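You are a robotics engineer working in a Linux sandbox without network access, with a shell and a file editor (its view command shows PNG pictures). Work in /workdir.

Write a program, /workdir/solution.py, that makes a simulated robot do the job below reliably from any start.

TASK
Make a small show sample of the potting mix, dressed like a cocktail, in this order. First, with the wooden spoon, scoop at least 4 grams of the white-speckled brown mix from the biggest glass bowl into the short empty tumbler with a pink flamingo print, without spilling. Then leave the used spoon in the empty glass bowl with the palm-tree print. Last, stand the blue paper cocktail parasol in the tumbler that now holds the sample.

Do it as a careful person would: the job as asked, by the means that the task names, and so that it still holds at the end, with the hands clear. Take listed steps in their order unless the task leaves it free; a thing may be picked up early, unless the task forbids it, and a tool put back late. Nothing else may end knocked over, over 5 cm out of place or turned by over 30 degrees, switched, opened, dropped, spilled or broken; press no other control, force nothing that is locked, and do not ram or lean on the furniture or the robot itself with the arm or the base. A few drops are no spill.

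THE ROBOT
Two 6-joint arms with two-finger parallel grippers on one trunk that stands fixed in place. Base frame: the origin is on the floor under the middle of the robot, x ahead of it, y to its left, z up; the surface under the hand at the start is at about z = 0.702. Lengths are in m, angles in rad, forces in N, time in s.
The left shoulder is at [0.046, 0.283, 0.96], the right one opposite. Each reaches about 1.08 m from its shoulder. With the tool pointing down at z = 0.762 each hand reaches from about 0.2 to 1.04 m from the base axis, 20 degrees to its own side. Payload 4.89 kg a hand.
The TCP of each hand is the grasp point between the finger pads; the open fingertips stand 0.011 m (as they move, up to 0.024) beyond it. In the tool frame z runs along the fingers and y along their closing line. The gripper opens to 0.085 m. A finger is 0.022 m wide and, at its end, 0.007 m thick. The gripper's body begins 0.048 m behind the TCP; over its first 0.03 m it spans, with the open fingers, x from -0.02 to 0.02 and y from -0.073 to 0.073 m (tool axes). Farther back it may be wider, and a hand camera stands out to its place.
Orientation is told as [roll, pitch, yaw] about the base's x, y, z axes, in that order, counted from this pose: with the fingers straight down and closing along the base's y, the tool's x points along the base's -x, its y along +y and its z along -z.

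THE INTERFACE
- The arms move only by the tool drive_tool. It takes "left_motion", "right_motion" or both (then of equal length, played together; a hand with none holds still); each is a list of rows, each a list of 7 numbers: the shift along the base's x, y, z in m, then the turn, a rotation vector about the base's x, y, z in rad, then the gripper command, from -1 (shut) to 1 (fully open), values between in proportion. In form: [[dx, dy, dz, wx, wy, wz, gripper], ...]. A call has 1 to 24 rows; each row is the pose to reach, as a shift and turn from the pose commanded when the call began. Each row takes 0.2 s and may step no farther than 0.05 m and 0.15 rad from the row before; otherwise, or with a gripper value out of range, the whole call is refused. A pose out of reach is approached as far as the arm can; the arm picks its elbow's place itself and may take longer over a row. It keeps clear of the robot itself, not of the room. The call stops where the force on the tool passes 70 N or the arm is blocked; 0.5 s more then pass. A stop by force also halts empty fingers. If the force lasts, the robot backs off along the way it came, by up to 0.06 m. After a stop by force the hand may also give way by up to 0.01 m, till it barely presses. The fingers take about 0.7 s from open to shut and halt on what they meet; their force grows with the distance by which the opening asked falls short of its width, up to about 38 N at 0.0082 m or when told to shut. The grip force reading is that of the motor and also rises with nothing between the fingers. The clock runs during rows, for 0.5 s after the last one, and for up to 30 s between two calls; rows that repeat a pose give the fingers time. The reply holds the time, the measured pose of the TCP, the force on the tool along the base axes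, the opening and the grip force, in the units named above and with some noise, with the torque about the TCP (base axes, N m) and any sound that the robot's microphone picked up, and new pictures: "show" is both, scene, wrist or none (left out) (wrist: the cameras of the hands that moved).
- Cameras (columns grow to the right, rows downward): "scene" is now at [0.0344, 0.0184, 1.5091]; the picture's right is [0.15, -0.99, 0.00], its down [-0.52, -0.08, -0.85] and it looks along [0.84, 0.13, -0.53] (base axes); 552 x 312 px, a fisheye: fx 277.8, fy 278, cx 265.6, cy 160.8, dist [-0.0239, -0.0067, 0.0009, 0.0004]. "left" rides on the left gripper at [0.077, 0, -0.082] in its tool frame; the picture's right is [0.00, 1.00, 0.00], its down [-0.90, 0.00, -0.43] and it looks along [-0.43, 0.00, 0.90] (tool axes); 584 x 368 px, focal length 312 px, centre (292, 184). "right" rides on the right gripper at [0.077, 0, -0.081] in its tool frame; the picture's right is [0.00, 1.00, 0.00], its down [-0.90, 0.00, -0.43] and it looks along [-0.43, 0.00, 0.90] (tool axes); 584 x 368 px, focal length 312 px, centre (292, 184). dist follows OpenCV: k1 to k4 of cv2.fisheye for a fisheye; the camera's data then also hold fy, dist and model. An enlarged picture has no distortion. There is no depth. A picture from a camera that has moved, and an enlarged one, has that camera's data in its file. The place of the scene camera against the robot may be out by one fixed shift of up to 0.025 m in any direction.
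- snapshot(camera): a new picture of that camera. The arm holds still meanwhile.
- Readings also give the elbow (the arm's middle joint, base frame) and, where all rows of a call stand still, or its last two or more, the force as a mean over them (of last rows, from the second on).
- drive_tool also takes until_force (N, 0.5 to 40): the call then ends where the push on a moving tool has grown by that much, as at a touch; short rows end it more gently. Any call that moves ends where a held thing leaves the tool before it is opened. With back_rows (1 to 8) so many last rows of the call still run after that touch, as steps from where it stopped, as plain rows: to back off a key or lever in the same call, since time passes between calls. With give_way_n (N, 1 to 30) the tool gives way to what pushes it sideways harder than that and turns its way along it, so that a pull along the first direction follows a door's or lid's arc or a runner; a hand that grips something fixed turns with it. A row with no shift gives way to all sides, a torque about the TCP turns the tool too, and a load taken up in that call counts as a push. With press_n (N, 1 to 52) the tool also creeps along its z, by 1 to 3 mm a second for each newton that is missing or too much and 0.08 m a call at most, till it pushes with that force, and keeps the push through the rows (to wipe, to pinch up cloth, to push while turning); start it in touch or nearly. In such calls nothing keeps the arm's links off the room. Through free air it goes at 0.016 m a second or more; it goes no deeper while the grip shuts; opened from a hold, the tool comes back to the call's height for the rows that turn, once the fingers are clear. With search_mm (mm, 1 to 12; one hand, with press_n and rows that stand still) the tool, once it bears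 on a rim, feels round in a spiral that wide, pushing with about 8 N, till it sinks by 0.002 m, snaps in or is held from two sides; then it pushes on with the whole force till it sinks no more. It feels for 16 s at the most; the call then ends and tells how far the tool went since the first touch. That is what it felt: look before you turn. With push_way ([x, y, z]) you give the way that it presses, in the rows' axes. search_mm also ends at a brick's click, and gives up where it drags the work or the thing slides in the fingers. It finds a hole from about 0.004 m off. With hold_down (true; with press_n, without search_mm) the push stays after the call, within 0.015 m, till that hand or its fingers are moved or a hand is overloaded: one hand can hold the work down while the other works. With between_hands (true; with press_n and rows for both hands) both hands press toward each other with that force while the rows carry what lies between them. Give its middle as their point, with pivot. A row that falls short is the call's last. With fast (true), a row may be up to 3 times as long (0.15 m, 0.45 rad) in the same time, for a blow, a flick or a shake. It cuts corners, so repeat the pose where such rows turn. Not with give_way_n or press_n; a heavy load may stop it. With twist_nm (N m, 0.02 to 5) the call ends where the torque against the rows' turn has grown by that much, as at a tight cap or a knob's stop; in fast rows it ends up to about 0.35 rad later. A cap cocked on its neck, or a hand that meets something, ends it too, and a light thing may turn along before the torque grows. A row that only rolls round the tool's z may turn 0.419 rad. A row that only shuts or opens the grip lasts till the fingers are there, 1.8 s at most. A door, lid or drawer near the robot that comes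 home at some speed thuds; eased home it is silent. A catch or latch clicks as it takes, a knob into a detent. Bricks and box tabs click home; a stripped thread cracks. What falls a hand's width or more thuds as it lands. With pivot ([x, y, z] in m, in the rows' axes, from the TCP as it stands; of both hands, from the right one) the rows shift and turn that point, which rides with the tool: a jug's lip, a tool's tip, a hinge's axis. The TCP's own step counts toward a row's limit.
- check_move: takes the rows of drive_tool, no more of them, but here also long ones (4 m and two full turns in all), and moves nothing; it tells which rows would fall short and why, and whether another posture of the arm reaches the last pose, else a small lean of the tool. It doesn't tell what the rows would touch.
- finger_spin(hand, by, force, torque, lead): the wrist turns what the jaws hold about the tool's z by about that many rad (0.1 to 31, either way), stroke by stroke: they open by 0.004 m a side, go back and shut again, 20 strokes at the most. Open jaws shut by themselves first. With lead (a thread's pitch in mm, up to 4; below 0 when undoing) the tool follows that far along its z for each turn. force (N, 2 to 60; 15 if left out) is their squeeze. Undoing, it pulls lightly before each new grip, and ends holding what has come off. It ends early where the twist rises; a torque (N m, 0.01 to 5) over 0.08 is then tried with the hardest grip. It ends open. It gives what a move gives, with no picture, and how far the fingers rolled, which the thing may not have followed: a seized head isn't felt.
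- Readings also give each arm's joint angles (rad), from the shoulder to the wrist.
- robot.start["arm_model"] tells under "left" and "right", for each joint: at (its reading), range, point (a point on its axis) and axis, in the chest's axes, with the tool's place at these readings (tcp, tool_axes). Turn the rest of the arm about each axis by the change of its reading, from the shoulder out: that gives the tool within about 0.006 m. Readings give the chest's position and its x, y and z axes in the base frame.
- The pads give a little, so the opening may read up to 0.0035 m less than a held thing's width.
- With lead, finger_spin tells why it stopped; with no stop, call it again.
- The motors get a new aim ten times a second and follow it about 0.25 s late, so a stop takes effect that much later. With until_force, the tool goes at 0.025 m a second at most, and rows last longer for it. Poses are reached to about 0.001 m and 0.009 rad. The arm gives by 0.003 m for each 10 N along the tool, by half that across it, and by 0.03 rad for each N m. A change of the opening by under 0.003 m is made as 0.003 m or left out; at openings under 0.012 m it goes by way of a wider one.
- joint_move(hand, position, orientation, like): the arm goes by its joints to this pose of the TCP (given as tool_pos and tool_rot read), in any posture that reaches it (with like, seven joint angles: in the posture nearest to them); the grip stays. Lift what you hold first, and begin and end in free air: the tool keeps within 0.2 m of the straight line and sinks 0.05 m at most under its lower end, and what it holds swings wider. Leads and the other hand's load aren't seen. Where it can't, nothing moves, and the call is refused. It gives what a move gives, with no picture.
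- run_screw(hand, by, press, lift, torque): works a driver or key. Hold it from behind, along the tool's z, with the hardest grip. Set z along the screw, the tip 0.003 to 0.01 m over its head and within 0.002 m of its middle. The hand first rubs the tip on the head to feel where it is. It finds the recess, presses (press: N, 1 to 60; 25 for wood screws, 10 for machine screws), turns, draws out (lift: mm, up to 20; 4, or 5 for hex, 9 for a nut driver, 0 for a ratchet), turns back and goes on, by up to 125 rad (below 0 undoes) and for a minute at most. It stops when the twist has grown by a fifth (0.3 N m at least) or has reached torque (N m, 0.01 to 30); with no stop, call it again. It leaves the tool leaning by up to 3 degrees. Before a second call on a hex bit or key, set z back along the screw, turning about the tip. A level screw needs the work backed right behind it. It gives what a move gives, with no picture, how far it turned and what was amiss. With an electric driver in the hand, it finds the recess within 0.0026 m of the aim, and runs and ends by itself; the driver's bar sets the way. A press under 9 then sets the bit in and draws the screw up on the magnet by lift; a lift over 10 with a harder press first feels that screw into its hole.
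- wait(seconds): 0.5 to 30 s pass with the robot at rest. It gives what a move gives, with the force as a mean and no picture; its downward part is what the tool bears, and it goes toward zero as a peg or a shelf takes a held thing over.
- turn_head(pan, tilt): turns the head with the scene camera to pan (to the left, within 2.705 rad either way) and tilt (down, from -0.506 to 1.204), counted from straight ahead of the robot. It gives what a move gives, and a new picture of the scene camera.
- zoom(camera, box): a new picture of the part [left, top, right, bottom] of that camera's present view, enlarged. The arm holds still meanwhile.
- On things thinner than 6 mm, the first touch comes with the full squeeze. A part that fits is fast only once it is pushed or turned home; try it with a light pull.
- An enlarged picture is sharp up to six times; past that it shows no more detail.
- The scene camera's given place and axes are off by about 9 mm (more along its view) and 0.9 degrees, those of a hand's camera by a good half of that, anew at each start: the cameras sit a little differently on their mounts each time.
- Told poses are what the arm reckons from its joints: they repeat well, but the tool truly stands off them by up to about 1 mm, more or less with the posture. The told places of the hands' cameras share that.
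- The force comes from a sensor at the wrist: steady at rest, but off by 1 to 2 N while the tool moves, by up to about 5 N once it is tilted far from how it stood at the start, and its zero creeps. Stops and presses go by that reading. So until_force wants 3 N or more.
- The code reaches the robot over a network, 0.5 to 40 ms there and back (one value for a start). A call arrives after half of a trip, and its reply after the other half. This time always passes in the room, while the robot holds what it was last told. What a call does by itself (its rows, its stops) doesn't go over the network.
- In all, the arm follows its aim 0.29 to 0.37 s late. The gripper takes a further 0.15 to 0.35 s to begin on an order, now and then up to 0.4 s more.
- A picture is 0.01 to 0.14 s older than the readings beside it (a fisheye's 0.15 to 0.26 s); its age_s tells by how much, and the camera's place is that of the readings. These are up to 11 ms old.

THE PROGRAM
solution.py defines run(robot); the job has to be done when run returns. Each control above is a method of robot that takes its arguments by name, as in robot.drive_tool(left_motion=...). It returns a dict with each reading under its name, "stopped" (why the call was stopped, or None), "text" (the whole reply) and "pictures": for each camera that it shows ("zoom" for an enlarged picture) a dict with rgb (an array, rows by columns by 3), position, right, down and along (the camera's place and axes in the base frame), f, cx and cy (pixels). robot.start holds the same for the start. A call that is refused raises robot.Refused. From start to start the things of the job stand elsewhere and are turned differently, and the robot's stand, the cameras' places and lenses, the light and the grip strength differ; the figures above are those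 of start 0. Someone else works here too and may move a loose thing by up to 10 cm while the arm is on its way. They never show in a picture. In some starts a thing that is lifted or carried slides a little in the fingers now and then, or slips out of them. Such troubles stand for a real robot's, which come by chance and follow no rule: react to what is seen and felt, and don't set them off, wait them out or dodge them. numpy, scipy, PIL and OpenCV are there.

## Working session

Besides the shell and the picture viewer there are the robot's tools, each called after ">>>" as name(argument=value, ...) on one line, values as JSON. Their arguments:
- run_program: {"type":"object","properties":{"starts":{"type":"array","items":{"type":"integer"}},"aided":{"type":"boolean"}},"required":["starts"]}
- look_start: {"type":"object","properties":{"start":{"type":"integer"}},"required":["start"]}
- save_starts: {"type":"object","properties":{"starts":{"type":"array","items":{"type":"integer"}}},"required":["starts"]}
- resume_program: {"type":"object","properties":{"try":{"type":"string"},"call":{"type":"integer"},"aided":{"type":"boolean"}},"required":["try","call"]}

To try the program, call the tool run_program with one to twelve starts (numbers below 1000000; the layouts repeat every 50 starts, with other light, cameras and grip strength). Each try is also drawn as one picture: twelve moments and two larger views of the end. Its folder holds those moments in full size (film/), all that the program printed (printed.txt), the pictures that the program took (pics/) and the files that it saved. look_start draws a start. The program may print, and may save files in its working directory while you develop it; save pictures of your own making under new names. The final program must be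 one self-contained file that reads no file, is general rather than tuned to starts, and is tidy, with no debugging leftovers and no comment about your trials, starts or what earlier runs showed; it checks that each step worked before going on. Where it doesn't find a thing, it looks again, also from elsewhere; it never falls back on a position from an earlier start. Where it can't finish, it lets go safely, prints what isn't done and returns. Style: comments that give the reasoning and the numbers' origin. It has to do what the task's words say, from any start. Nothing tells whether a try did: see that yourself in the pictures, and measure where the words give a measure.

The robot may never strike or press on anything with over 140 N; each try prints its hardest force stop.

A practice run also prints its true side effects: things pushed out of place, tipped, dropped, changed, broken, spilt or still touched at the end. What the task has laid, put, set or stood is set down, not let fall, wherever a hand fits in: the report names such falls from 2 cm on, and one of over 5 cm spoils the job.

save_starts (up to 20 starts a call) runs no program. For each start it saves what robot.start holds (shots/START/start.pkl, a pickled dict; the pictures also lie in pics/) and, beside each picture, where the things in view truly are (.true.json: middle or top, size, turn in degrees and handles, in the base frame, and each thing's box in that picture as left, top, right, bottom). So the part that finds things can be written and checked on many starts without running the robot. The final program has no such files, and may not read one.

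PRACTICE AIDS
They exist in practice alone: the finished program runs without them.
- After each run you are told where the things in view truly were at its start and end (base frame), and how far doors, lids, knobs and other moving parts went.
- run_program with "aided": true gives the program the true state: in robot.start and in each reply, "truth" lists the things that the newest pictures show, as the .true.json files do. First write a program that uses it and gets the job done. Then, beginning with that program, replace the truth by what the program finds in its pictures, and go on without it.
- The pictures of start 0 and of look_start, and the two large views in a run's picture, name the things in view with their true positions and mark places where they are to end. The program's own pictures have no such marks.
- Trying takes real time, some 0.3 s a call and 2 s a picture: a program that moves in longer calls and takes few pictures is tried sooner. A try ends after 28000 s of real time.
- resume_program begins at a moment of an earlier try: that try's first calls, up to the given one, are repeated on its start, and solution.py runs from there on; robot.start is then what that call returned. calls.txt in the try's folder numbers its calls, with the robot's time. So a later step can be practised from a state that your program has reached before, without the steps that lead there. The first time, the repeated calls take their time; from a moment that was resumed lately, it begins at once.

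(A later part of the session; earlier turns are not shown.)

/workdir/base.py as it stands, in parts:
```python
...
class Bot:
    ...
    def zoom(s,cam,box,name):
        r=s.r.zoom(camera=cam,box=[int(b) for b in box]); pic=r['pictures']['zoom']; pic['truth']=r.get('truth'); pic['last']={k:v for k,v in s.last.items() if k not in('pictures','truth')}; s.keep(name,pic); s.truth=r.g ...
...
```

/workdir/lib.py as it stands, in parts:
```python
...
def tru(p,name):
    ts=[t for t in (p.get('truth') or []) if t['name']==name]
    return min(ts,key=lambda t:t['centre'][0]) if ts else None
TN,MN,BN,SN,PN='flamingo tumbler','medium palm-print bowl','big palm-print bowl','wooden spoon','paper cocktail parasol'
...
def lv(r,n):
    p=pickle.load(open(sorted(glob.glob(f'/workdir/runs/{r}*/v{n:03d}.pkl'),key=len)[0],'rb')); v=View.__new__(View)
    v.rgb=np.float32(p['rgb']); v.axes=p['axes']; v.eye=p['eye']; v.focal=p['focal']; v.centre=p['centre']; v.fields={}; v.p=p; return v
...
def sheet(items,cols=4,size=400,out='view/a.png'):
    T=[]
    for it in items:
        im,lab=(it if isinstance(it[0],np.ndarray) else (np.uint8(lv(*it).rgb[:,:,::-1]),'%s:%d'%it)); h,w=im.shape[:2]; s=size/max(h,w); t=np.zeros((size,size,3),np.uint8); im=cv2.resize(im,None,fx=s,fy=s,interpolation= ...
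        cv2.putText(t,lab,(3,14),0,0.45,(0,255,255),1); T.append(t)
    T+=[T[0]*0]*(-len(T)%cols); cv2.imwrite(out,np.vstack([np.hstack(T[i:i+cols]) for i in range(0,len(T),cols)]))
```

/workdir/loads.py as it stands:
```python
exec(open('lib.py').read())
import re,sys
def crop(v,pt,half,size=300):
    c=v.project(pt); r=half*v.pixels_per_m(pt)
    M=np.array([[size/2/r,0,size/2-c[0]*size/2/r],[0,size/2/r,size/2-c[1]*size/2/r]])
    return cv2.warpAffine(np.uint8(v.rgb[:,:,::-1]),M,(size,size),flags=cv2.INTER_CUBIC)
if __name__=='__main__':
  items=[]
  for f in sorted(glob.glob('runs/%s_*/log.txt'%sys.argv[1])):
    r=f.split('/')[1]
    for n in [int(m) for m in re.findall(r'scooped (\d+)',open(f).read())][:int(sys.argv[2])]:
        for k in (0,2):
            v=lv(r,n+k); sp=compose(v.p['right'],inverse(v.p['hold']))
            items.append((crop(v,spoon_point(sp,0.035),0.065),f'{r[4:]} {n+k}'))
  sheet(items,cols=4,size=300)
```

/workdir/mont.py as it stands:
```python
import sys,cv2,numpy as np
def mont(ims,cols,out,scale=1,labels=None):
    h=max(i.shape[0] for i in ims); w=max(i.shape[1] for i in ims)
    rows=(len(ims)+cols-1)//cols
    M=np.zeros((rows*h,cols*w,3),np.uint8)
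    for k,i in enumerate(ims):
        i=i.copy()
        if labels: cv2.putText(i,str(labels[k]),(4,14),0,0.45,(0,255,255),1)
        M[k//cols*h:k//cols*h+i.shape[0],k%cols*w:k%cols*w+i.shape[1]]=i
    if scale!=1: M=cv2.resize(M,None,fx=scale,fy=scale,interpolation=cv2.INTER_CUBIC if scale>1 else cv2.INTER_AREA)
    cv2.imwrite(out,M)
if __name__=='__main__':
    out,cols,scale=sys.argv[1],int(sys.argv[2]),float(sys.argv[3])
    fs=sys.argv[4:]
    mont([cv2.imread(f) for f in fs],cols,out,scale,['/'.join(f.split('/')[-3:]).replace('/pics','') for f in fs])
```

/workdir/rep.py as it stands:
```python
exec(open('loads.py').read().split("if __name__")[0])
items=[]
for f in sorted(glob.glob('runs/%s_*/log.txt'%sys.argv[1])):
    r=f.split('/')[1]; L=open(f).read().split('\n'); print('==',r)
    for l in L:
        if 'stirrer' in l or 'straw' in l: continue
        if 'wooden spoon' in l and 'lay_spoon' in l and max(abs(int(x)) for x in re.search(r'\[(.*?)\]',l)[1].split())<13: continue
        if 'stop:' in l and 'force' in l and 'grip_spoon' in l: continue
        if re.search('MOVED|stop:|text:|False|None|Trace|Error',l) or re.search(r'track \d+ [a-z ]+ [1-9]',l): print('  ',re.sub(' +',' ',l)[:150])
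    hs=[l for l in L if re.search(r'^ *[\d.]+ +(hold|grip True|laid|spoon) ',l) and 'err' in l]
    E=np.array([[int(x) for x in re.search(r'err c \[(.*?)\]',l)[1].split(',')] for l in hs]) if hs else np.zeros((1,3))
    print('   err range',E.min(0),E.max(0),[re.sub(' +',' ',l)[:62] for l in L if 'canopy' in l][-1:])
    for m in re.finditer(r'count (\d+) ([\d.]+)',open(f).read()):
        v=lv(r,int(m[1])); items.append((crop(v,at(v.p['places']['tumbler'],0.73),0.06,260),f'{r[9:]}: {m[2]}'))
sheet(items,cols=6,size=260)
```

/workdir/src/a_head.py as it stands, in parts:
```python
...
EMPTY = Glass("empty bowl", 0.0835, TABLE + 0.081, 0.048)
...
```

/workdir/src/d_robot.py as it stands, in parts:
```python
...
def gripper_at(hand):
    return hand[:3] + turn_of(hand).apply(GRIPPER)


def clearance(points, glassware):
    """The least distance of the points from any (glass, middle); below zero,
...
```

>>> run_program(starts=[101,102,103,104,105,109,110,113], aided=true)

```text
start 101: the program ran to its end; ended at 245 s after 178 calls; force stops 0; side effects: none; picture: runs/046_start101/film.png
truly, at the start (base frame, m): wooden spoon middle [0.545, -0.115, 0.71], turned 88.0 degrees; big palm-print bowl middle [0.9, -0.056, 0.758], turned -90.0 degrees; flamingo tumbler middle [0.391, 0.049, 0.745], turned -131.0 degrees; medium palm-print bowl middle [0.675, -0.125, 0.742], turned -85.0 degrees; paper cocktail parasol middle [0.921, 0.169, 0.83], turned -85.0 degrees; small nursery pot middle [0.595, -0.37, 0.744], turned -90.0 degrees; potted climbing plant middle [0.79, -0.32, 0.815], turned -90.0 degrees; plain glass tumbler middle [0.615, 0.375, 0.745], turned -20.0 degrees; palm-print tumbler middle [0.74, 0.385, 0.745], turned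 0.0 degrees; small flamingo bowl middle [0.71, 0.245, 0.738], turned -35.0 degrees; flour scoop middle [0.565, 0.18, 0.723], turned -86.0 degrees; potted tradescantia middle [0.909, 0.308, 0.863], turned -90.0 degrees; flamingo stirrer middle [0.938, 0.179, 0.808], turned -89.0 degrees; kitchen scale middle [0.635, -0.575, 0.711], turned -90.0 degrees; spotted paper straw middle [0.942, 0.165, 0.825], turned -88.0 degrees
truly, at the end (base frame, m): wooden spoon middle [0.601, -0.151, 0.789], turned 19.0 degrees; big palm-print bowl middle [0.9, -0.056, 0.758], turned -90.0 degrees; flamingo tumbler middle [0.391, 0.049, 0.745], turned -131.0 degrees; medium palm-print bowl middle [0.675, -0.125, 0.742], turned -85.0 degrees; paper cocktail parasol middle [0.369, 0.036, 0.76], turned -81.0 degrees; small nursery pot middle [0.595, -0.37, 0.744], turned -90.0 degrees; plain glass tumbler middle [0.615, 0.375, 0.745], turned -20.0 degrees
truly, parts that move: kitchen scale tare button slides from 0 (shut) to 2 (open) mm: -0 at the start, -0 to -0 on the way, -0 at the end; left table drawer slides from 0 (shut) to 300 (open) mm: 0 at the start, 0 to 0 on the way, 0 at the end; right table drawer slides from 0 (shut) to 300 (open) mm: 0 at the start, 0 to 0 on the way, 0 at the end; pull-out reading board slides from 0 (shut) to 150 (open) mm: 150 at the start, 150 to 150 on the way, 150 at the end
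count 13.7
Done.

start 102: the program ran to its end; ended at 239 s after 183 calls; force stops 0; side effects: none; picture: runs/046_start102/film.png
truly, at the start (base frame, m): wooden spoon middle [0.595, -0.165, 0.71], turned 88.0 degrees; big palm-print bowl middle [0.95, -0.106, 0.758], turned -90.0 degrees; flamingo tumbler middle [0.448, 0.01, 0.745], turned -57.0 degrees; medium palm-print bowl middle [0.725, -0.175, 0.742], turned -85.0 degrees; paper cocktail parasol middle [0.971, 0.119, 0.83], turned -85.0 degrees; small flamingo bowl middle [0.76, 0.195, 0.738], turned -35.0 degrees; plain glass tumbler middle [0.665, 0.325, 0.745], turned -20.0 degrees; flour scoop middle [0.615, 0.13, 0.723], turned -86.0 degrees; palm-print tumbler middle [0.79, 0.335, 0.745], turned 0.0 degrees; small nursery pot middle [0.645, -0.42, 0.744], turned -90.0 degrees; small palm-print bowl middle [0.775, 0.025, 0.738], turned -70.0 degrees; flamingo stirrer middle [0.988, 0.129, 0.808], turned -89.0 degrees; potted climbing plant middle [0.84, -0.37, 0.815], turned -90.0 degrees; potted tradescantia middle [0.959, 0.258, 0.863], turned -90.0 degrees
truly, at the end (base frame, m): wooden spoon middle [0.651, -0.195, 0.789], turned 14.0 degrees; big palm-print bowl middle [0.95, -0.106, 0.758], turned -90.0 degrees; flamingo tumbler middle [0.448, 0.01, 0.745], turned -57.0 degrees; medium palm-print bowl middle [0.725, -0.175, 0.742], turned -85.0 degrees; paper cocktail parasol middle [0.427, -0.003, 0.76], turned -85.0 degrees
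truly, parts that move: left table drawer slides from 0 (shut) to 300 (open) mm: 0 at the start, 0 to 0 on the way, 0 at the end; right table drawer slides from 0 (shut) to 300 (open) mm: 0 at the start, 0 to 0 on the way, 0 at the end
count 13.7
Done.

start 103: the program ran to its end; ended at 263 s after 206 calls; force stops 0; side effects: none; picture: runs/046_start103/film.png
truly, at the start (base frame, m): wooden spoon middle [0.421, -0.089, 0.71], turned 93.0 degrees; big palm-print bowl middle [0.85, -0.106, 0.758], turned -90.0 degrees; flamingo tumbler middle [0.283, -0.039, 0.745], turned -2.0 degrees; medium palm-print bowl middle [0.625, -0.175, 0.742], turned -85.0 degrees; paper cocktail parasol middle [0.871, 0.119, 0.83], turned -85.0 degrees; potted climbing plant middle [0.74, -0.37, 0.815], turned -90.0 degrees; flour scoop middle [0.515, 0.13, 0.723], turned -86.0 degrees; small flamingo bowl middle [0.66, 0.195, 0.738], turned -35.0 degrees; plain glass tumbler middle [0.565, 0.325, 0.745], turned -20.0 degrees; small palm-print bowl middle [0.675, 0.025, 0.738], turned -70.0 degrees; small nursery pot middle [0.545, -0.42, 0.744], turned -90.0 degrees; palm-print tumbler middle [0.69, 0.335, 0.745], turned 0.0 degrees; flamingo tumbler middle [0.929, -0.26, 0.745], turned -90.0 degrees; potted tradescantia middle [0.859, 0.259, 0.863], turned -90.0 degrees; tall flamingo glass middle [0.879, 0.12, 0.782], turned -90.0 degrees
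truly, at the end (base frame, m): wooden spoon middle [0.55, -0.196, 0.789], turned 16.0 degrees; big palm-print bowl middle [0.85, -0.106, 0.758], turned -90.0 degrees; flamingo tumbler middle [0.283, -0.039, 0.745], turned -2.0 degrees; medium palm-print bowl middle [0.625, -0.175, 0.742], turned -85.0 degrees; paper cocktail parasol middle [0.307, -0.026, 0.761], turned -82.0 degrees; small nursery pot middle [0.545, -0.42, 0.744], turned -90.0 degrees; plain glass tumbler middle [0.565, 0.325, 0.745], turned -20.0 degrees
truly, parts that move: left table drawer slides from 0 (shut) to 300 (open) mm: 0 at the start, 0 to 0 on the way, 0 at the end; pull-out reading board slides from 0 (shut) to 150 (open) mm: 150 at the start, 150 to 150 on the way, 150 at the end
count 12.6
Done.

start 104: the program ran to its end; ended at 236 s after 183 calls; force stops 0; side effects: none; picture: runs/046_start104/film.png
truly, at the start (base frame, m): wooden spoon middle [0.595, -0.115, 0.71], turned 88.0 degrees; big palm-print bowl middle [0.95, -0.056, 0.758], turned -90.0 degrees; flamingo tumbler middle [0.426, 0.004, 0.745], turned -168.0 degrees; medium palm-print bowl middle [0.725, -0.125, 0.742], turned -85.0 degrees; paper cocktail parasol middle [0.971, 0.169, 0.83], turned -85.0 degrees; flour scoop middle [0.615, 0.18, 0.723], turned -86.0 degrees; small flamingo bowl middle [0.76, 0.245, 0.738], turned -35.0 degrees; plain glass tumbler middle [0.665, 0.375, 0.745], turned -20.0 degrees; palm-print tumbler middle [0.79, 0.385, 0.745], turned 0.0 degrees; small palm-print bowl middle [0.775, 0.075, 0.738], turned -70.0 degrees; small nursery pot middle [0.645, -0.37, 0.744], turned -90.0 degrees; potted climbing plant middle [0.84, -0.32, 0.815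], turned -90.0 degrees; potted tradescantia middle [0.959, 0.308, 0.863], turned -90.0 degrees; tall flamingo glass middle [0.979, 0.17, 0.782], turned -90.0 degrees
truly, at the end (base frame, m): wooden spoon middle [0.652, -0.152, 0.789], turned 18.0 degrees; big palm-print bowl middle [0.95, -0.056, 0.758], turned -90.0 degrees; flamingo tumbler middle [0.426, 0.004, 0.745], turned -168.0 degrees; medium palm-print bowl middle [0.725, -0.125, 0.742], turned -85.0 degrees; paper cocktail parasol middle [0.407, -0.01, 0.759], turned -82.0 degrees
truly, parts that move: left table drawer slides from 0 (shut) to 300 (open) mm: 0 at the start, 0 to 0 on the way, 0 at the end; right table drawer slides from 0 (shut) to 300 (open) mm: 0 at the start, 0 to 0 on the way, 0 at the end; pull-out reading board slides from 0 (shut) to 150 (open) mm: 150 at the start, 150 to 150 on the way, 150 at the end
count 14.0
Done.

start 105: the program ran to its end; ended at 316 s after 254 calls; force stops 0; side effects: blend bowl was pushed out of place; picture: runs/046_start105/film.png
truly, at the start (base frame, m): wooden spoon middle [0.545, -0.115, 0.71], turned 88.0 degrees; big palm-print bowl middle [0.9, -0.056, 0.758], turned -90.0 degrees; flamingo tumbler middle [0.413, -0.037, 0.745], turned -17.0 degrees; medium palm-print bowl middle [0.675, -0.125, 0.742], turned -85.0 degrees; small nursery pot middle [0.595, -0.37, 0.744], turned -90.0 degrees; potted climbing plant middle [0.79, -0.32, 0.815], turned -90.0 degrees; flour scoop middle [0.565, 0.18, 0.723], turned -86.0 degrees; small flamingo bowl middle [0.71, 0.245, 0.738], turned -35.0 degrees; small palm-print bowl middle [0.725, 0.075, 0.738], turned -70.0 degrees; plain glass tumbler middle [0.615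, 0.375, 0.745], turned -20.0 degrees; palm-print tumbler middle [0.74, 0.385, 0.745], turned 0.0 degrees
truly, at the end (base frame, m): wooden spoon middle [0.542, -0.215, 0.789], turned 13.0 degrees; big palm-print bowl middle [0.9, -0.056, 0.758], turned -90.0 degrees; flamingo tumbler middle [0.413, -0.037, 0.745], turned -17.0 degrees; medium palm-print bowl middle [0.617, -0.193, 0.742], turned -86.0 degrees; paper cocktail parasol middle [0.391, -0.05, 0.76], turned -87.0 degrees; small nursery pot middle [0.595, -0.37, 0.744], turned -90.0 degrees; plain glass tumbler middle [0.615, 0.375, 0.745], turned -20.0 degrees
truly, parts that move: kitchen scale tare button slides from 0 (shut) to 2 (open) mm: -0 at the start, -0 to -0 on the way, -0 at the end; left table drawer slides from 0 (shut) to 300 (open) mm: 0 at the start, 0 to 0 on the way, 0 at the end; right table drawer slides from 0 (shut) to 300 (open) mm: 0 at the start, 0 to 0 on the way, 0 at the end; pull-out reading board slides from 0 (shut) to 150 (open) mm: 150 at the start, 150 to 150 on the way, 150 at the end
count 13.4
Done.

start 109: the program ran to its end; ended at 320 s after 239 calls; force stops 0; side effects: none; picture: runs/046_start109/film.png
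truly, at the start (base frame, m): wooden spoon middle [0.545, -0.065, 0.71], turned 88.0 degrees; big palm-print bowl middle [0.9, -0.006, 0.758], turned -90.0 degrees; flamingo tumbler middle [0.4, 0.021, 0.745], turned 151.0 degrees; medium palm-print bowl middle [0.675, -0.075, 0.742], turned -85.0 degrees; paper cocktail parasol middle [0.921, 0.219, 0.83], turned -85.0 degrees; small flamingo bowl middle [0.71, 0.295, 0.738], turned -35.0 degrees; plain glass tumbler middle [0.615, 0.425, 0.745], turned -20.0 degrees; palm-print tumbler middle [0.74, 0.435, 0.745], turned 0.0 degrees; flour scoop middle [0.565, 0.23, 0.723], turned -86.0 degrees; flamingo stirrer middle [0.938, 0.229, 0.808], turned -89.0 degrees; spotted paper straw middle [0.942, 0.215, 0.825], turned -88.0 degrees; small palm-print bowl middle [0.725, 0.125, 0.738], turned -70.0 degrees; potted tradescantia middle [0.909, 0.358, 0.863], turned -90.0 degrees; tall flamingo glass middle [0.929, 0.22, 0.782], turned -90.0 degrees; small nursery pot middle [0.595, -0.32, 0.744], turned -90.0 degrees; potted climbing plant middle [0.79, -0.27, 0.815], turned -90.0 degrees
truly, at the end (base frame, m): wooden spoon middle [0.603, -0.107, 0.789], turned 23.0 degrees; big palm-print bowl middle [0.9, -0.006, 0.758], turned -90.0 degrees; flamingo tumbler middle [0.4, 0.021, 0.745], turned 151.0 degrees; medium palm-print bowl middle [0.675, -0.075, 0.742], turned -85.0 degrees; paper cocktail parasol middle [0.38, 0.007, 0.76], turned -83.0 degrees; plain glass tumbler middle [0.615, 0.425, 0.745], turned -20.0 degrees; small nursery pot middle [0.595, -0.32, 0.744], turned -90.0 degrees; kitchen scale tare button middle [0.549, -0.58, 0.721], slid to -0.0 (shut 0.0, open 0.002)
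truly, parts that move: kitchen scale tare button slides from 0 (shut) to 2 (open) mm: -0 at the start, -0 to -0 on the way, -0 at the end; left table drawer slides from 0 (shut) to 300 (open) mm: 0 at the start, 0 to 0 on the way, 0 at the end; right table drawer slides from 0 (shut) to 300 (open) mm: 0 at the start, 0 to 0 on the way, 0 at the end; pull-out reading board slides from 0 (shut) to 150 (open) mm: 150 at the start, 150 to 150 on the way, 150 at the end
count 0.0
count 0.0
count 13.0
Done.

start 110: the program ran to its end; ended at 339 s after 226 calls; force stops 0; side effects: none; picture: runs/046_start110/film.png
truly, at the start (base frame, m): wooden spoon middle [0.495, -0.115, 0.71], turned 88.0 degrees; big palm-print bowl middle [0.85, -0.056, 0.758], turned -90.0 degrees; flamingo tumbler middle [0.402, 0.018, 0.745], turned -31.0 degrees; medium palm-print bowl middle [0.625, -0.125, 0.742], turned -85.0 degrees; paper cocktail parasol middle [0.871, 0.169, 0.83], turned -85.0 degrees; small flamingo bowl middle [0.66, 0.245, 0.738], turned -35.0 degrees; flour scoop middle [0.515, 0.18, 0.723], turned -86.0 degrees; potted climbing plant middle [0.74, -0.32, 0.815], turned -90.0 degrees; small palm-print bowl middle [0.675, 0.075, 0.738], turned -70.0 degrees; small nursery pot middle [0.545, -0.37, 0.744], turned -90.0 degrees; plain glass tumbler middle [0.565, 0.375, 0.745], turned -20.0 degrees; flamingo stirrer middle [0.888, 0.179, 0.808], turned -89.0 degrees; palm-print tumbler middle [0.69, 0.385, 0.745], turned 0.0 degrees; spotted paper straw middle [0.892, 0.165, 0.825], turned -88.0 degrees; potted tradescantia middle [0.859, 0.309, 0.863], turned -90.0 degrees; tall flamingo glass middle [0.879, 0.17, 0.782], turned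 -90.0 degrees
truly, at the end (base frame, m): wooden spoon middle [0.553, -0.154, 0.789], turned 21.0 degrees; big palm-print bowl middle [0.85, -0.056, 0.758], turned -90.0 degrees; flamingo tumbler middle [0.402, 0.018, 0.745], turned -31.0 degrees; medium palm-print bowl middle [0.625, -0.125, 0.742], turned -85.0 degrees; paper cocktail parasol middle [0.381, 0.004, 0.76], turned -82.0 degrees; small nursery pot middle [0.545, -0.37, 0.744], turned -90.0 degrees; plain glass tumbler middle [0.565, 0.375, 0.745], turned -20.0 degrees; kitchen scale tare button middle [0.499, -0.63, 0.721], slid to -0.0 (shut 0.0, open 0.002)
truly, parts that move: kitchen scale tare button slides from 0 (shut) to 2 (open) mm: -0 at the start, -0 to -0 on the way, -0 at the end; left table drawer slides from 0 (shut) to 300 (open) mm: 0 at the start, 0 to 0 on the way, 0 at the end; right table drawer slides from 0 (shut) to 300 (open) mm: 0 at the start, 0 to 0 on the way, 0 at the end; pull-out reading board slides from 0 (shut) to 150 (open) mm: 150 at the start, 150 to 150 on the way, 150 at the end
count 11.6
count 16.9
Done.

start 113: the program ran to its end; ended at 532 s after 453 calls; force stops 0; side effects: parasol was dropped, not set down; picture: runs/046_start113/film.png
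truly, at the start (base frame, m): wooden spoon middle [0.495, -0.165, 0.71], turned 88.0 degrees; big palm-print bowl middle [0.85, -0.106, 0.758], turned -90.0 degrees; flamingo tumbler middle [0.287, -0.025, 0.745], turned -120.0 degrees; medium palm-print bowl middle [0.625, -0.175, 0.742], turned -85.0 degrees; paper cocktail parasol middle [0.871, 0.119, 0.83], turned -85.0 degrees; potted climbing plant middle [0.74, -0.37, 0.815], turned -90.0 degrees; flour scoop middle [0.515, 0.13, 0.723], turned -86.0 degrees; small flamingo bowl middle [0.66, 0.195, 0.738], turned -35.0 degrees; small palm-print bowl middle [0.675, 0.025, 0.738], turned -70.0 degrees; small nursery pot middle [0.545, -0.42, 0.744], turned -90.0 degrees; plain glass tumbler middle [0.565, 0.325, 0.745], turned -20.0 degrees; spotted paper straw middle [0.892, 0.115, 0.825], turned -88.0 degrees; palm-print tumbler middle [0.69, 0.335, 0.745], turned 0.0 degrees; tall flamingo glass middle [0.879, 0.12, 0.782], turned -90.0 degrees; potted tradescantia middle [0.859, 0.259, 0.863], turned -90.0 degrees
truly, at the end (base frame, m): wooden spoon middle [0.53, -0.248, 0.789], turned 10.0 degrees; big palm-print bowl middle [0.85, -0.106, 0.758], turned -90.0 degrees; flamingo tumbler middle [0.287, -0.025, 0.745], turned -120.0 degrees; medium palm-print bowl middle [0.606, -0.234, 0.742], turned -85.0 degrees; paper cocktail parasol middle [0.33, 0.111, 0.72], turned -75.0 degrees; small nursery pot middle [0.545, -0.42, 0.744], turned -90.0 degrees; plain glass tumbler middle [0.565, 0.325, 0.745], turned -20.0 degrees
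truly, parts that move: left table drawer slides from 0 (shut) to 300 (open) mm: 0 at the start, 0 to 0 on the way, 0 at the end; right table drawer slides from 0 (shut) to 300 (open) mm: 0 at the start, 0 to 0 on the way, 0 at the end; kitchen scale tare button slides from 0 (shut) to 2 (open) mm: -0 at the start, -0 to -0 on the way, -0 at the end; pull-out reading board slides from 0 (shut) to 150 (open) mm: 150 at the start, 150 to 150 on the way, 150 at the end
count 0.0
count 0.0
count 13.4
Stopped: the parasol doesn't come to stand in the tumbler. Not done: stand the parasol in the tumbler
```

```bash
cd /workdir && python3 rep.py 046 | cut -c1-170
```

```text
== 046_start101
   err range [-2 -1 -5] [5 2 1] ['239.8 canopy 52 2 [364 34 788] 169.2 12 miss 0.2 [ 2 -1 60]']
== 046_start102
   err range [-3 -2 -3] [8 2 3] ['233.6 canopy 52 2 [420 -5 789] 11.0 13 miss 0.2 [-1 -2 2]']
== 046_start103
   226.3 * MOVED paper cocktail parasol [ 9 8 -6] tilt 28 stand_parasol>set_parasol
   err range [-4 -1 -6] [2 0 2] ['257.3 canopy 60 2 [309 -23 790] 174.5 8 miss 0.3 [ 0 -2 61]']
== 046_start104
    53.7 * MOVED wooden spoon [4 0 0] tilt 3 fill_tumbler>take_spoon_to_work>carry_spoon>grip_spoon
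   223.0 stop: stopped in row 2 (left hand): the force stand_parasol>set_parasol
   err range [-5 -2 -7] [2 4 1] ['230.5 canopy 52 2 [402 -15 787] 167.5 16 miss 0.3 [ 0 -1 61]']
== 046_start105
    45.6 * MOVED medium palm-print bowl [-39 -46 0] tilt 0 fill_tumbler>take_spoon_to_work>carry_spoon>grip_spoon>close_in
    45.6 track 11 empty bowl 33 q 0.54 [19 19]
    45.6 still 11 False
    46.9 * MOVED medium palm-print bowl [-19 -22 0] tilt 0 fill_tumbler>take_spoon_to_work>carry_spoon>grip_spoon>close_in
    46.9 grip False [-250 18] 0.0 [0 0] -0.0 0.028
    64.8 track 14 empty bowl 57 q 0.57 [ 1 -2]
    64.8 still 14 False
    64.8 grip False [-93 20] -20.0 [0 0] -0.0 0.0276
    89.7 track 20 empty bowl None q 0.16 [ 1 -2]
   103.8 stop: stopped in row 2 (right hand): the force fill_tumbler>take_spoon_to_work>carry_spoon
   148.9 stop: stopped in row 2 (right hand): the force fill_tumbler>take_spoon_to_work>carry_spoon>lay_spoon
   err range [-6 -1 -6] [5 3 2] ['309.8 canopy 66 2 [384 -52 789] 9.7 12 miss 0.3 [ 3 -1 3]']
== 046_start109
    55.9 stop: stopped in row 9 (right hand): the held fill_tumbler>take_spoon_to_work>carry_spoon
    95.9 stop: stopped in row 6 (right hand): the held fill_tumbler>take_spoon_to_work>carry_spoon
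   307.2 stop: stopped in row 2 (left hand): the force stand_parasol>set_parasol
   err range [-6 -5 -6] [3 3 2] ['314.3 canopy 72 2 [376 4 787] 172.6 12 miss 0.2 [ 1 2 60]']
== 046_start110
   err range [-4 -3 -5] [4 2 3] ['333.4 canopy 67 2 [374 1 789] 9.5 11 miss 0.3 [-4 1 2]']
== 046_start113
    47.8 * MOVED medium palm-print bowl [-19 -58 0] tilt 0 fill_tumbler>take_spoon_to_work>carry_spoon>grip_spoon>close_in
    47.8 track 11 empty bowl 47 q 0.46 [ 7 14]
    47.8 still 11 False
    49.1 grip False [-250 18] 0.0 [0 0] -0.0 0.0281
    68.5 track 14 empty bowl None q 0.28 [ 7 14]
    69.8 track 15 empty bowl None q 0.20 [ 7 14]
    71.2 track 16 empty bowl None q 0.18 [ 7 14]
    74.7 track 17 empty bowl None q 0.09 [ 7 14]
    79.9 stop: stopped in row 7 (right hand): the held fill_tumbler>take_spoon_to_work>carry_spoon
   112.4 track 24 empty bowl None q 0.32 [ 7 14]
   113.7 track 25 empty bowl None q 0.25 [ 7 14]
   115.0 track 26 empty bowl None q 0.16 [ 7 14]
   118.5 track 27 empty bowl None q 0.22 [ 7 14]
   132.3 stop: stopped in row 2 (right hand): the force fill_tumbler>take_spoon_to_work>carry_spoon
   154.8 track 31 empty bowl 15 q 0.62 [2 0]
   154.8 still 31 False
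   154.8 grip False [-220 18] 0.0 [0 0] -0.0 0.0281
   184.7 stop: stopped in row 6 (right hand): the held fill_tumbler>take_spoon_to_work>carry_spoon
   396.0 stop: stopped in row 12 (left hand): the held stand_parasol>set_parasol>close_in
   396.0 text: heard: thud stand_parasol>set_parasol>close_in
   399.3 * MOVED paper cocktail parasol [-4 -3 -1] tilt 148 stand_parasol>find_parasol>measure_parasol
   441.9 * MOVED paper cocktail parasol [ -2 7 -16] tilt 70 stand_parasol>lay_parasol
   465.1 * MOVED paper cocktail parasol [ 5 11 0] tilt 70 stand_parasol>take_parasol
   468.9 parasol taken False 0.0201 
   501.6 stop: stopped in row 16 (left hand): the held stand_parasol>set_parasol>close_in
   501.6 text: heard: thud stand_parasol>set_parasol>close_in
   505.1 easiest 2 None
   505.1 easiest 5 None
   505.1 parasol taken False 0.0851 
   508.8 easiest 2 None
   508.8 easiest 5 None
   508.8 parasol taken False 0.0851 
   512.5 easiest 2 None
   512.5 easiest 5 None
   512.5 parasol taken False 0.0851 
   516.3 easiest 2 None
   516.3 easiest 5 None
   516.3 parasol taken False 0.0851 
   520.0 easiest 2 None
   520.0 easiest 5 None
   520.0 parasol taken False 0.0851 
   523.7 easiest 2 None
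   523.7 easiest 5 None
   523.7 parasol taken False 0.0851 
   err range [-7 -1 -6] [1 2 2] ['527.4 canopy 124 2 [312 89 726] 110.7 70 miss 0.2 [-4 -3 61]']
```

```bash
cd /workdir && sed -n 1,200p runs/046_start105/log.txt | grep -v canopy | cut -c1-190 | sed -n 1,75p; cat loads.py lib.py
```

```text
  7.9 mount left [ 0  0 13] 0.0
 14.5 mount right [ 5  1 11] 0.0
 28.1 head True [-5  3 -1] ('tumbler', [415, -38], array([ 2, -1])) ('empty bowl', [677, -127], array([ 2, -2])) ('big bowl', [902, -57], array([ 2, -1]))
 35.9 spoon 8 [552  32 708] [88.  0.] q 0.54 err c [2, 2, 0] h [2, 2, 0]
 44.4   track 10 tumbler 0.0 q 0.68 [ 2 -1]
 44.4   track 10 empty bowl 0.0 q 0.61 [ 2 -2]
 44.4   still 10 True
 45.6    * MOVED medium palm-print bowl [-39 -46   0] tilt 0 fill_tumbler>take_spoon_to_work>carry_spoon>grip_spoon>close_in
 45.6   track 11 tumbler 0.0 q 0.68 [ 2 -1]
 45.6   track 11 empty bowl 33 q 0.54 [19 19]
 45.6   still 11 False
 46.9    * MOVED medium palm-print bowl [-19 -22   0] tilt 0 fill_tumbler>take_spoon_to_work>carry_spoon>grip_spoon>close_in
 46.9 grip False [-250   18] 0.0 [0 0] -0.0 0.028
 56.5 spoon 12 [553  32 708] [88.1  0. ] q 0.48 err c [2, 3, 0] h [2, 4, 0]
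 56.5    check: 0.017 rad; no clear posture reaches the last pose from here)
 56.5    check: 0.017 rad; no clear posture reaches the last pose from here)
 64.8   track 14 tumbler 0.0 q 0.65 [ 2 -1]
 64.8   track 14 empty bowl 57 q 0.57 [ 1 -2]
 64.8   still 14 False
 64.8 grip False [-93  20] -20.0 [0 0] -0.0 0.0276
 74.6 spoon 15 [552  33 708] [88.1  0. ] q 0.53 err c [2, 2, 0] h [2, 3, 0]
 74.6    check: tool turned by [0.175, -0.489, 0.0] rad about the base axes)
 74.6    check: tool turned by [0.175, -0.489, 0.0] rad about the base axes)
 74.6    check: 0.017 rad; no clear posture reaches the last pose from here)
 74.6    check: 0.017 rad; no clear posture reaches the last pose from here)
 74.6    check: d 0.0 rad; no clear posture reaches the last pose from here)
 74.6    check: 0.017 rad; no clear posture reaches the last pose from here)
 74.6    check: d 0.0 rad; no clear posture reaches the last pose from here)
 74.6    check: 0.017 rad; no clear posture reaches the last pose from here)
 74.6    check: 0.017 rad; no clear posture reaches the last pose from here)
 74.6    check: d 0.0 rad; no clear posture reaches the last pose from here)
 83.9   track 17 tumbler 0.0 q 0.65 [ 2 -1]
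 83.9   track 17 empty bowl 0.0 q 0.58 [ 1 -2]
 83.9   still 17 True
 85.1   track 18 tumbler 0.0 q 0.65 [ 2 -1]
 85.1   track 18 empty bowl 0.0 q 0.40 [ 1 -2]
 85.1   still 18 True
 86.3   track 19 tumbler 0.0 q 0.65 [ 2 -1]
 86.3   track 19 empty bowl 0.0 q 0.41 [ 1 -2]
 86.3   still 19 True
 88.7    stop: stopped in row 2 (right hand): the force fill_tumbler>take_spoon_to_work>carry_spoon>grip_spoon
 89.7   track 20 tumbler 0.0 q 0.64 [ 2 -1]
 89.7   track 20 empty bowl None q 0.16 [ 1 -2]
 89.7   still 20 True
 91.9 grip True [-100   18] 0.0 [-100   18] 0.0 0.0109 err c [2, 0, -2] h [2, 0, -2]
 96.3   hold 21 [-100   18] -0.5 q 0.40 err c [1, 0, -1] h [2, 0, 0]
103.8    stop: stopped in row 2 (right hand): the force fill_tumbler>take_spoon_to_work>carry_spoon
117.0 spoon 22 [475 -48 708] [88.  0.] q 0.44 err c [1, 2, 0] h [2, 2, 0]
125.6   track 24 empty bowl 0.0 q 0.57 [ 1 -2]
125.6   still 24 True
126.7   track 25 empty bowl 0.0 q 0.53 [ 1 -2]
126.7   still 25 True
127.9   track 26 empty bowl 0.0 q 0.56 [ 1 -2]
127.9   still 26 True
130.1    stop: stopped in row 2 (right hand): the force fill_tumbler>take_spoon_to_work>carry_spoon>grip_spoon
131.1   track 27 empty bowl 0.0 q 0.56 [ 1 -2]
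131.1   still 27 True
133.3 grip True [-220   18] 0.0 [-220   18] 0.0 0.0123 err c [1, 0, -2] h [2, 0, -2]
136.7   hold 28 [-220   18] -0.7 q 0.30 err c [1, 0, -3] h [2, 0, -2]
144.1   hold 29 [-220   18] -0.2 q 0.35 err c [2, 0, -3] h [2, 0, -2]
144.1   track 29 big bowl 0.0 q 0.38 [ 2 -1]
145.7   track 30 big bowl 0.0 q 0.41 [ 2 -1]
148.9    stop: stopped in row 2 (right hand): the force fill_tumbler>take_spoon_to_work>carry_spoon>lay_spoon
152.1 laid big bowl 19.7 err c [1, -1, -3] h [2, 0, -2]
156.3 spoon 31 [958 -41 759] [19.  19.4] q 0.49 err c [-2, 2, 1] h [-2, 2, 2]
158.5   track 33 empty bowl 0.0 q 0.54 [ 1 -2]
158.5   track 33 big bowl 0.0 q 0.46 [ 2 -1]
158.5   still 33 True
159.7   track 34 empty bowl 0.0 q 0.53 [ 1 -2]
159.7   track 34 big bowl 0.0 q 0.38 [ 2 -1]
159.7   still 34 True
160.9   track 35 empty bowl 0.0 q 0.54 [ 1 -2]
160.9   track 35 big bowl 0.0 q 0.40 [ 2 -1]
160.9   still 35 True
162.9   track 36 empty bowl 0.0 q 0.54 [ 1 -2]
exec(open('lib.py').read())
import re,sys
def crop(v,pt,half,size=300):
    c=v.project(pt); r=half*v.pixels_per_m(pt)
    M=np.array([[size/2/r,0,size/2-c[0]*size/2/r],[0,size/2/r,size/2-c[1]*size/2/r]])
    return cv2.warpAffine(np.uint8(v.rgb[:,:,::-1]),M,(size,size),flags=cv2.INTER_CUBIC)
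if __name__=='__main__':
  items=[]
  for f in sorted(glob.glob('runs/%s_*/log.txt'%sys.argv[1])):
    r=f.split('/')[1]
    for n in [int(m) for m in re.findall(r'scooped (\d+)',open(f).read())][:int(sys.argv[2])]:
        for k in (0,2):
            v=lv(r,n+k); sp=compose(v.p['right'],inverse(v.p['hold']))
            items.append((crop(v,spoon_point(sp,0.035),0.065),f'{r[4:]} {n+k}'))
  sheet(items,cols=4,size=300)
import glob,pickle,time,sys
exec(''.join(open(f).read() for f in sorted(glob.glob('/workdir/src/[a-y]_*.py'))))
from mont import mont
def ld(r,n): return pickle.load(open(f'/workdir/runs/{r}/{n}.pkl','rb'))
def tru(p,name):
    ts=[t for t in (p.get('truth') or []) if t['name']==name]
    return min(ts,key=lambda t:t['centre'][0]) if ts else None
TN,MN,BN,SN,PN='flamingo tumbler','medium palm-print bowl','big palm-print bowl','wooden spoon','paper cocktail parasol'
def hview(p,err,hand=None):
    if hand is None: ax=np.array([p[k] for k in('right','down','along')]).T
    else: ax=axes_of(hpose(p,hand))@CAMERA_AXES
    return View(p,ax@axes_of(err)@ax.T,ax@err[:3])
def hpose(p,h): return np.r_[p['last'][h+'_tool_pos'],p['last'][h+'_tool_rot'][::-1]]
def tspoon(t):
    c,h=np.array(t['centre']),np.array(t['handles'][0]); return c,h
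def draw(v,P,im=None,col=(0,255,0),s=1):
    im=cv2.resize(np.uint8(v.rgb[:,:,::-1]),None,fx=s,fy=s,interpolation=cv2.INTER_CUBIC) if im is None else im
    for u in v.project(np.asarray(P).reshape(-1,3))*s:
        if np.abs(u).max()<5000: cv2.circle(im,(int(u[0]),int(u[1])),1,col,-1)
    return im
def wrap(a): return (a+np.pi)%(2*np.pi)-np.pi
np.set_printoptions(suppress=True,linewidth=200,precision=3)
def lv(r,n):
    p=pickle.load(open(sorted(glob.glob(f'/workdir/runs/{r}*/v{n:03d}.pkl'),key=len)[0],'rb')); v=View.__new__(View)
    v.rgb=np.float32(p['rgb']); v.axes=p['axes']; v.eye=p['eye']; v.focal=p['focal']; v.centre=p['centre']; v.fields={}; v.p=p; return v
mm=lambda x:np.round(np.array(x)*1000,1)
def sheet(items,cols=4,size=400,out='view/a.png'):
    T=[]
    for it in items:
        im,lab=(it if isinstance(it[0],np.ndarray) else (np.uint8(lv(*it).rgb[:,:,::-1]),'%s:%d'%it)); h,w=im.shape[:2]; s=size/max(h,w); t=np.zeros((size,size,3),np.uint8); im=cv2.resize(im,None,fx=s,fy=s,interpolation=cv2.INTER_AREA); t[:im.shape[0],:im.shape[1]]=im[:size,:size]
        cv2.putText(t,lab,(3,14),0,0.45,(0,255,255),1); T.append(t)
    T+=[T[0]*0]*(-len(T)%cols); cv2.imwrite(out,np.vstack([np.hstack(T[i:i+cols]) for i in range(0,len(T),cols)]))
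```

View /workdir/runs/046_start105/film.png

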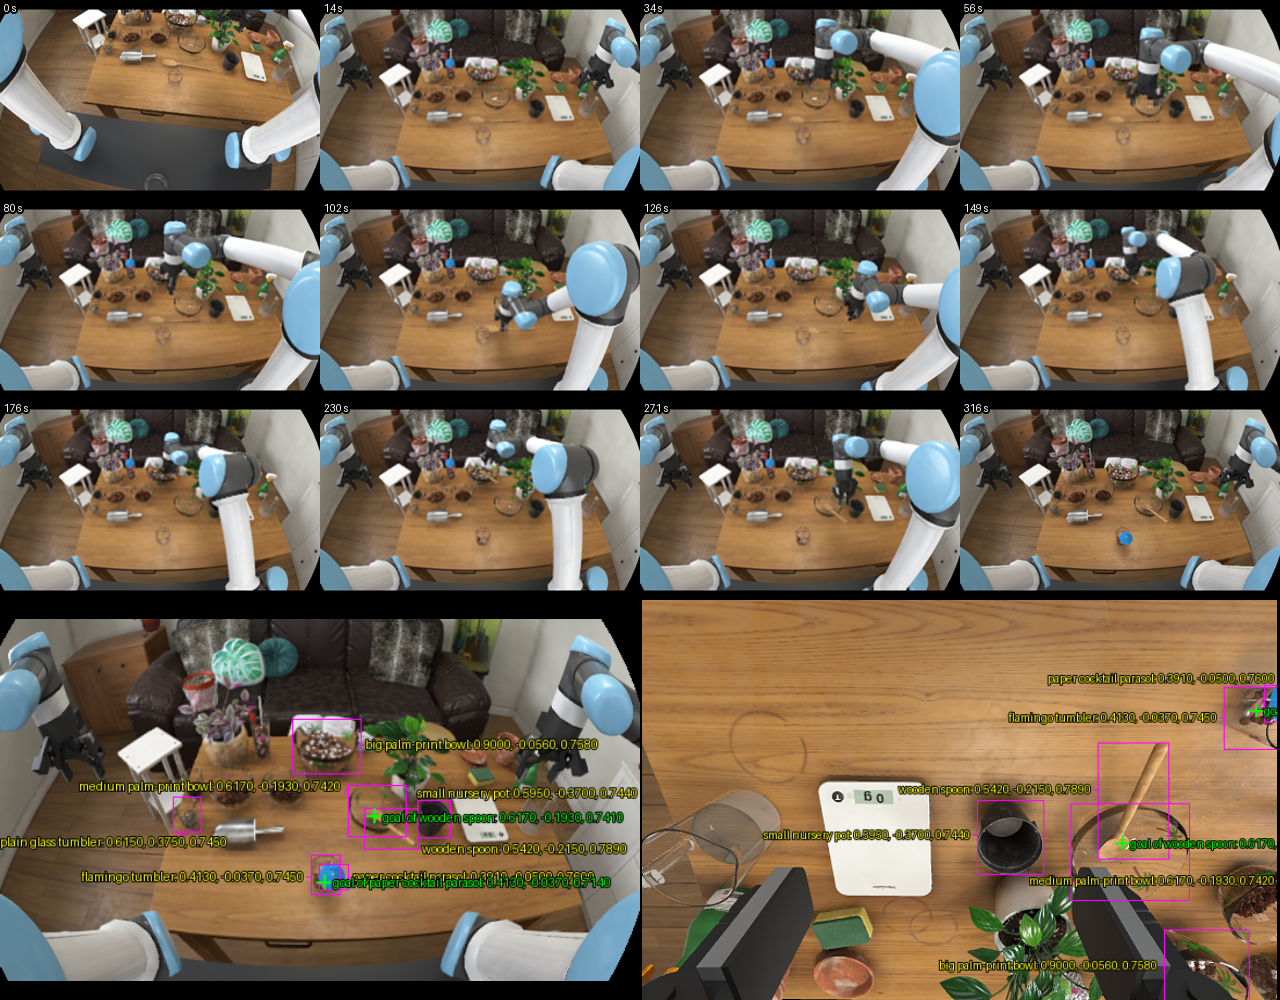

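```bash
cd /workdir && ls runs/046_start105 | grep -v '^v[0-9]'; sed -n 40,62p runs/046_start105/calls.txt | cut -c1-220; grep -H "MOVED \(medium\|big\|flamingo tumbler\)" runs/*/log.txt | sed 's/runs.//; s/.log.txt//' | cut -c1-150 | tail -40
```

```text
calls.txt
film
film.png
log.txt
pics
printed.txt
solution.py
40 36.4 s check_move
41 40.4 s drive_tool
42 44.4 s drive_tool
43 44.5 s zoom
44 45.6 s drive_tool
45 45.7 s zoom
46 46.9 s drive_tool
47 46.9 s check_move
48 50.7 s drive_tool
49 54.5 s drive_tool
50 54.6 s snapshot
51 55.1 s check_move
52 56.5 s drive_tool
53 56.5 s snapshot
54 57.1 s check_move
55 57.1 s check_move
56 57.1 s check_move
57 57.2 s check_move
58 57.2 s check_move
59 61.0 s drive_tool
60 64.8 s drive_tool
61 64.9 s zoom
62 65.1 s check_move
024_start14:182.2    * MOVED medium palm-print bowl [2 1 0] tilt 0 leave_spoon>lay_spoon
030_start11:469.4    * MOVED flamingo tumbler [-2 -1  1] tilt 3 
030_start11:471.4    * MOVED flamingo tumbler [ 2  1 -1] tilt 0 
032_start1: 83.0    * MOVED medium palm-print bowl [ 8 -3  0] tilt 0 fill_tumbler>take_spoon_to_work>lay_spoon>bring_spoon>close_in
032_start12: 47.2    * MOVED medium palm-print bowl [-18 -50   0] tilt 0 fill_tumbler>take_spoon_to_work>grip_spoon>close_in
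032_start4:221.0    * MOVED flamingo tumbler [-2 -1  1] tilt 2 stand_parasol>set_parasol
032_start4:222.8    * MOVED flamingo tumbler [ 2  1 -1] tilt 0 stand_parasol>set_parasol
032_start6:224.2    * MOVED flamingo tumbler [-1 -1  0] tilt 1 stand_parasol>set_parasol
032_start6:226.3    * MOVED flamingo tumbler [1 1 0] tilt 0 stand_parasol>set_parasol
033_start13: 46.1    * MOVED medium palm-print bowl [-13 -57   0] tilt 0 fill_tumbler>take_spoon_to_work>carry_spoon>grip_spoon>close_in
033_start13:102.9    * MOVED big palm-print bowl [16  5  0] tilt 0 fill_tumbler>take_spoon_to_work>carry_spoon>lay_spoon>bring_spoon>close_in
033_start13:104.1    * MOVED big palm-print bowl [24  8  0] tilt 0 fill_tumbler>take_spoon_to_work>carry_spoon>lay_spoon>bring_spoon>close_in
033_start13:105.4    * MOVED big palm-print bowl [21  6  0] tilt 0 fill_tumbler>take_spoon_to_work>carry_spoon>lay_spoon>bring_spoon>close_in
033_start13:106.6    * MOVED big palm-print bowl [24  7  0] tilt 0 fill_tumbler>take_spoon_to_work>carry_spoon>lay_spoon>bring_spoon>close_in
033_start13:107.8    * MOVED big palm-print bowl [21  7  0] tilt 0 fill_tumbler>take_spoon_to_work>carry_spoon>lay_spoon>bring_spoon>close_in
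033_start13:109.1    * MOVED big palm-print bowl [22  7  0] tilt 0 fill_tumbler>take_spoon_to_work>carry_spoon>lay_spoon>bring_spoon>close_in
044_start14: 43.9    * MOVED medium palm-print bowl [-38 -34   0] tilt 0 fill_tumbler>take_spoon_to_work>carry_spoon>grip_spoon>close_in
044_start62: 45.6    * MOVED medium palm-print bowl [-50 -33   0] tilt 0 fill_tumbler>take_spoon_to_work>carry_spoon>grip_spoon>close_in
044_start62: 46.8    * MOVED medium palm-print bowl [-12  -7   0] tilt 0 fill_tumbler>take_spoon_to_work>carry_spoon>grip_spoon>close_in
044_start62: 92.0    * MOVED flamingo tumbler [-4  0  0] tilt 0 fill_tumbler>take_spoon_to_work>carry_spoon>draw_spoon_out
045_start58:120.9    * MOVED flamingo tumbler [ 1 -1  0] tilt 1 fill_tumbler>pour
046_start105: 45.6    * MOVED medium palm-print bowl [-39 -46   0] tilt 0 fill_tumbler>take_spoon_to_work>carry_spoon>grip_spoon>close_in
046_start105: 46.9    * MOVED medium palm-print bowl [-19 -22   0] tilt 0 fill_tumbler>take_spoon_to_work>carry_spoon>grip_spoon>close_in
046_start113: 47.8    * MOVED medium palm-print bowl [-19 -58   0] tilt 0 fill_tumbler>take_spoon_to_work>carry_spoon>grip_spoon>close_in
```

```bash
cd /workdir && python3 - <<'EOF'
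exec(open('loads.py').read().split("if __name__")[0])
for n in (10,11,12,14):
    v=lv('046_start105',n); print(n,v.p['t'],v.p['right'],tru({'truth':list(v.p['truth'].values())},MN)['centre'])
    c=np.array(tru({'truth':list(v.p['truth'].values())},MN)['centre'])
    print('clear',clearance(gripper_at(v.p['right']),[(EMPTY,c)]), clearance(gripper_at(v.p['right']),[(EMPTY,np.array([.617,-.193,0]))]))
sheet([('046_start105',10),('046_start105',11),('046_start105',12),('046_start105',14)],cols=2,size=560)
EOF
```

```text
10 44.4 [ 0.543 -0.218  0.866  1.54   0.    -0.003] [0.675, -0.125, 0.742]
clear 0.07898327323977629 0.05887490803771911
11 45.6 [ 0.543 -0.218  0.806  1.54   0.002 -0.002] [0.636, -0.171, 0.742]
clear -0.0008883040750611304 -0.0009387039406612008
12 54.5 [ 0.533 -0.118  0.985 -0.004  0.208  0.   ] [0.617, -0.193, 0.742]
clear 0.17622974521533613 0.17622974521533613
14 64.8 [ 0.55  -0.061  0.868  1.536  0.347  0.003] [0.617, -0.193, 0.742]
clear 0.0757809023914254 0.0757809023914254
```

View /workdir/view/a.png

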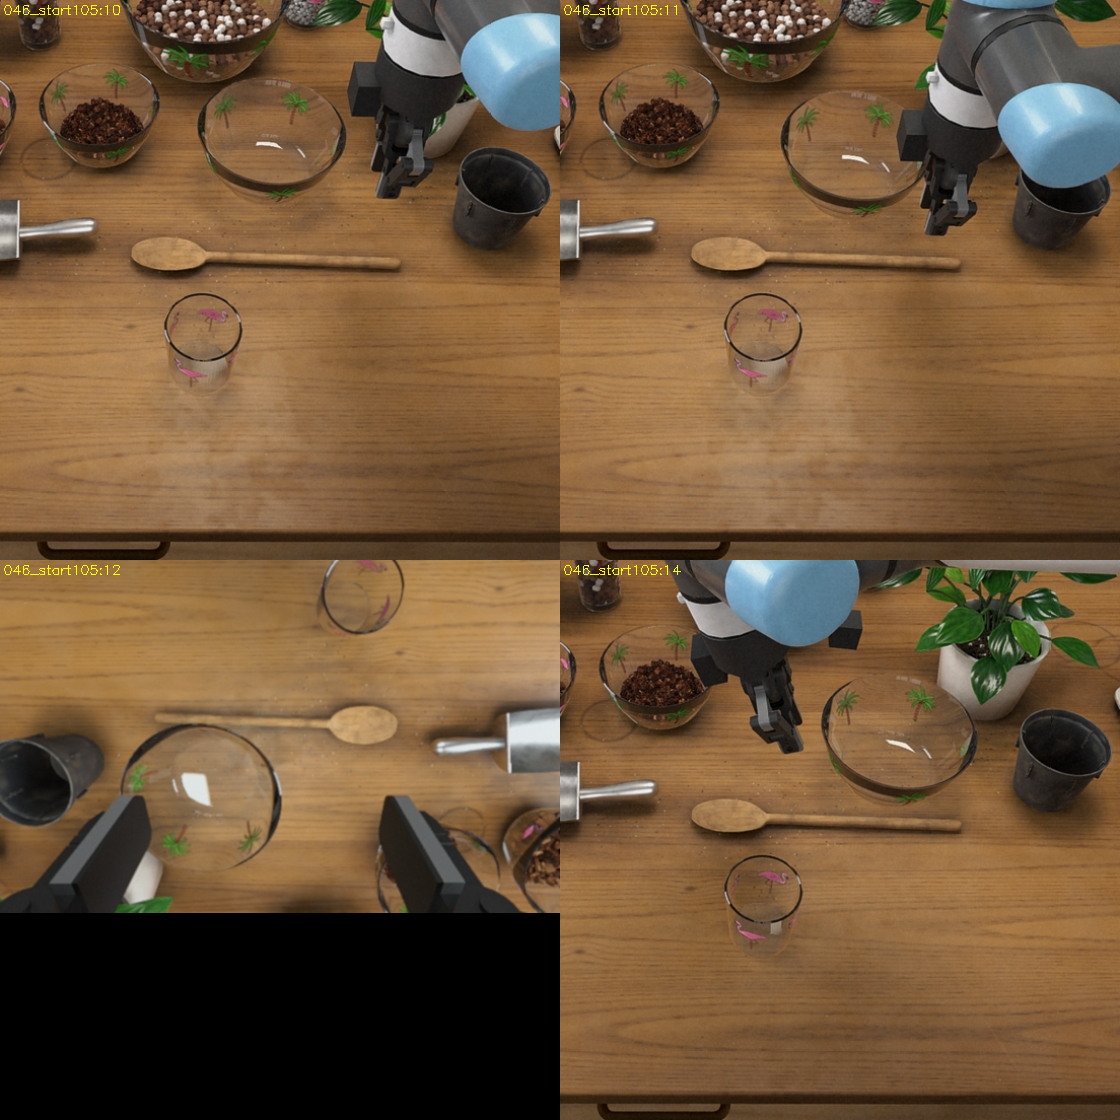

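```bash
cd /workdir && cat > solution.py <<'EOF'
def run(robot):
    print(robot.start["text"][:900])
    robot.wait(seconds=3)
    robot.zoom(camera="scene", box=[100,0,412,312])
EOF
```

```text
(no output)
```

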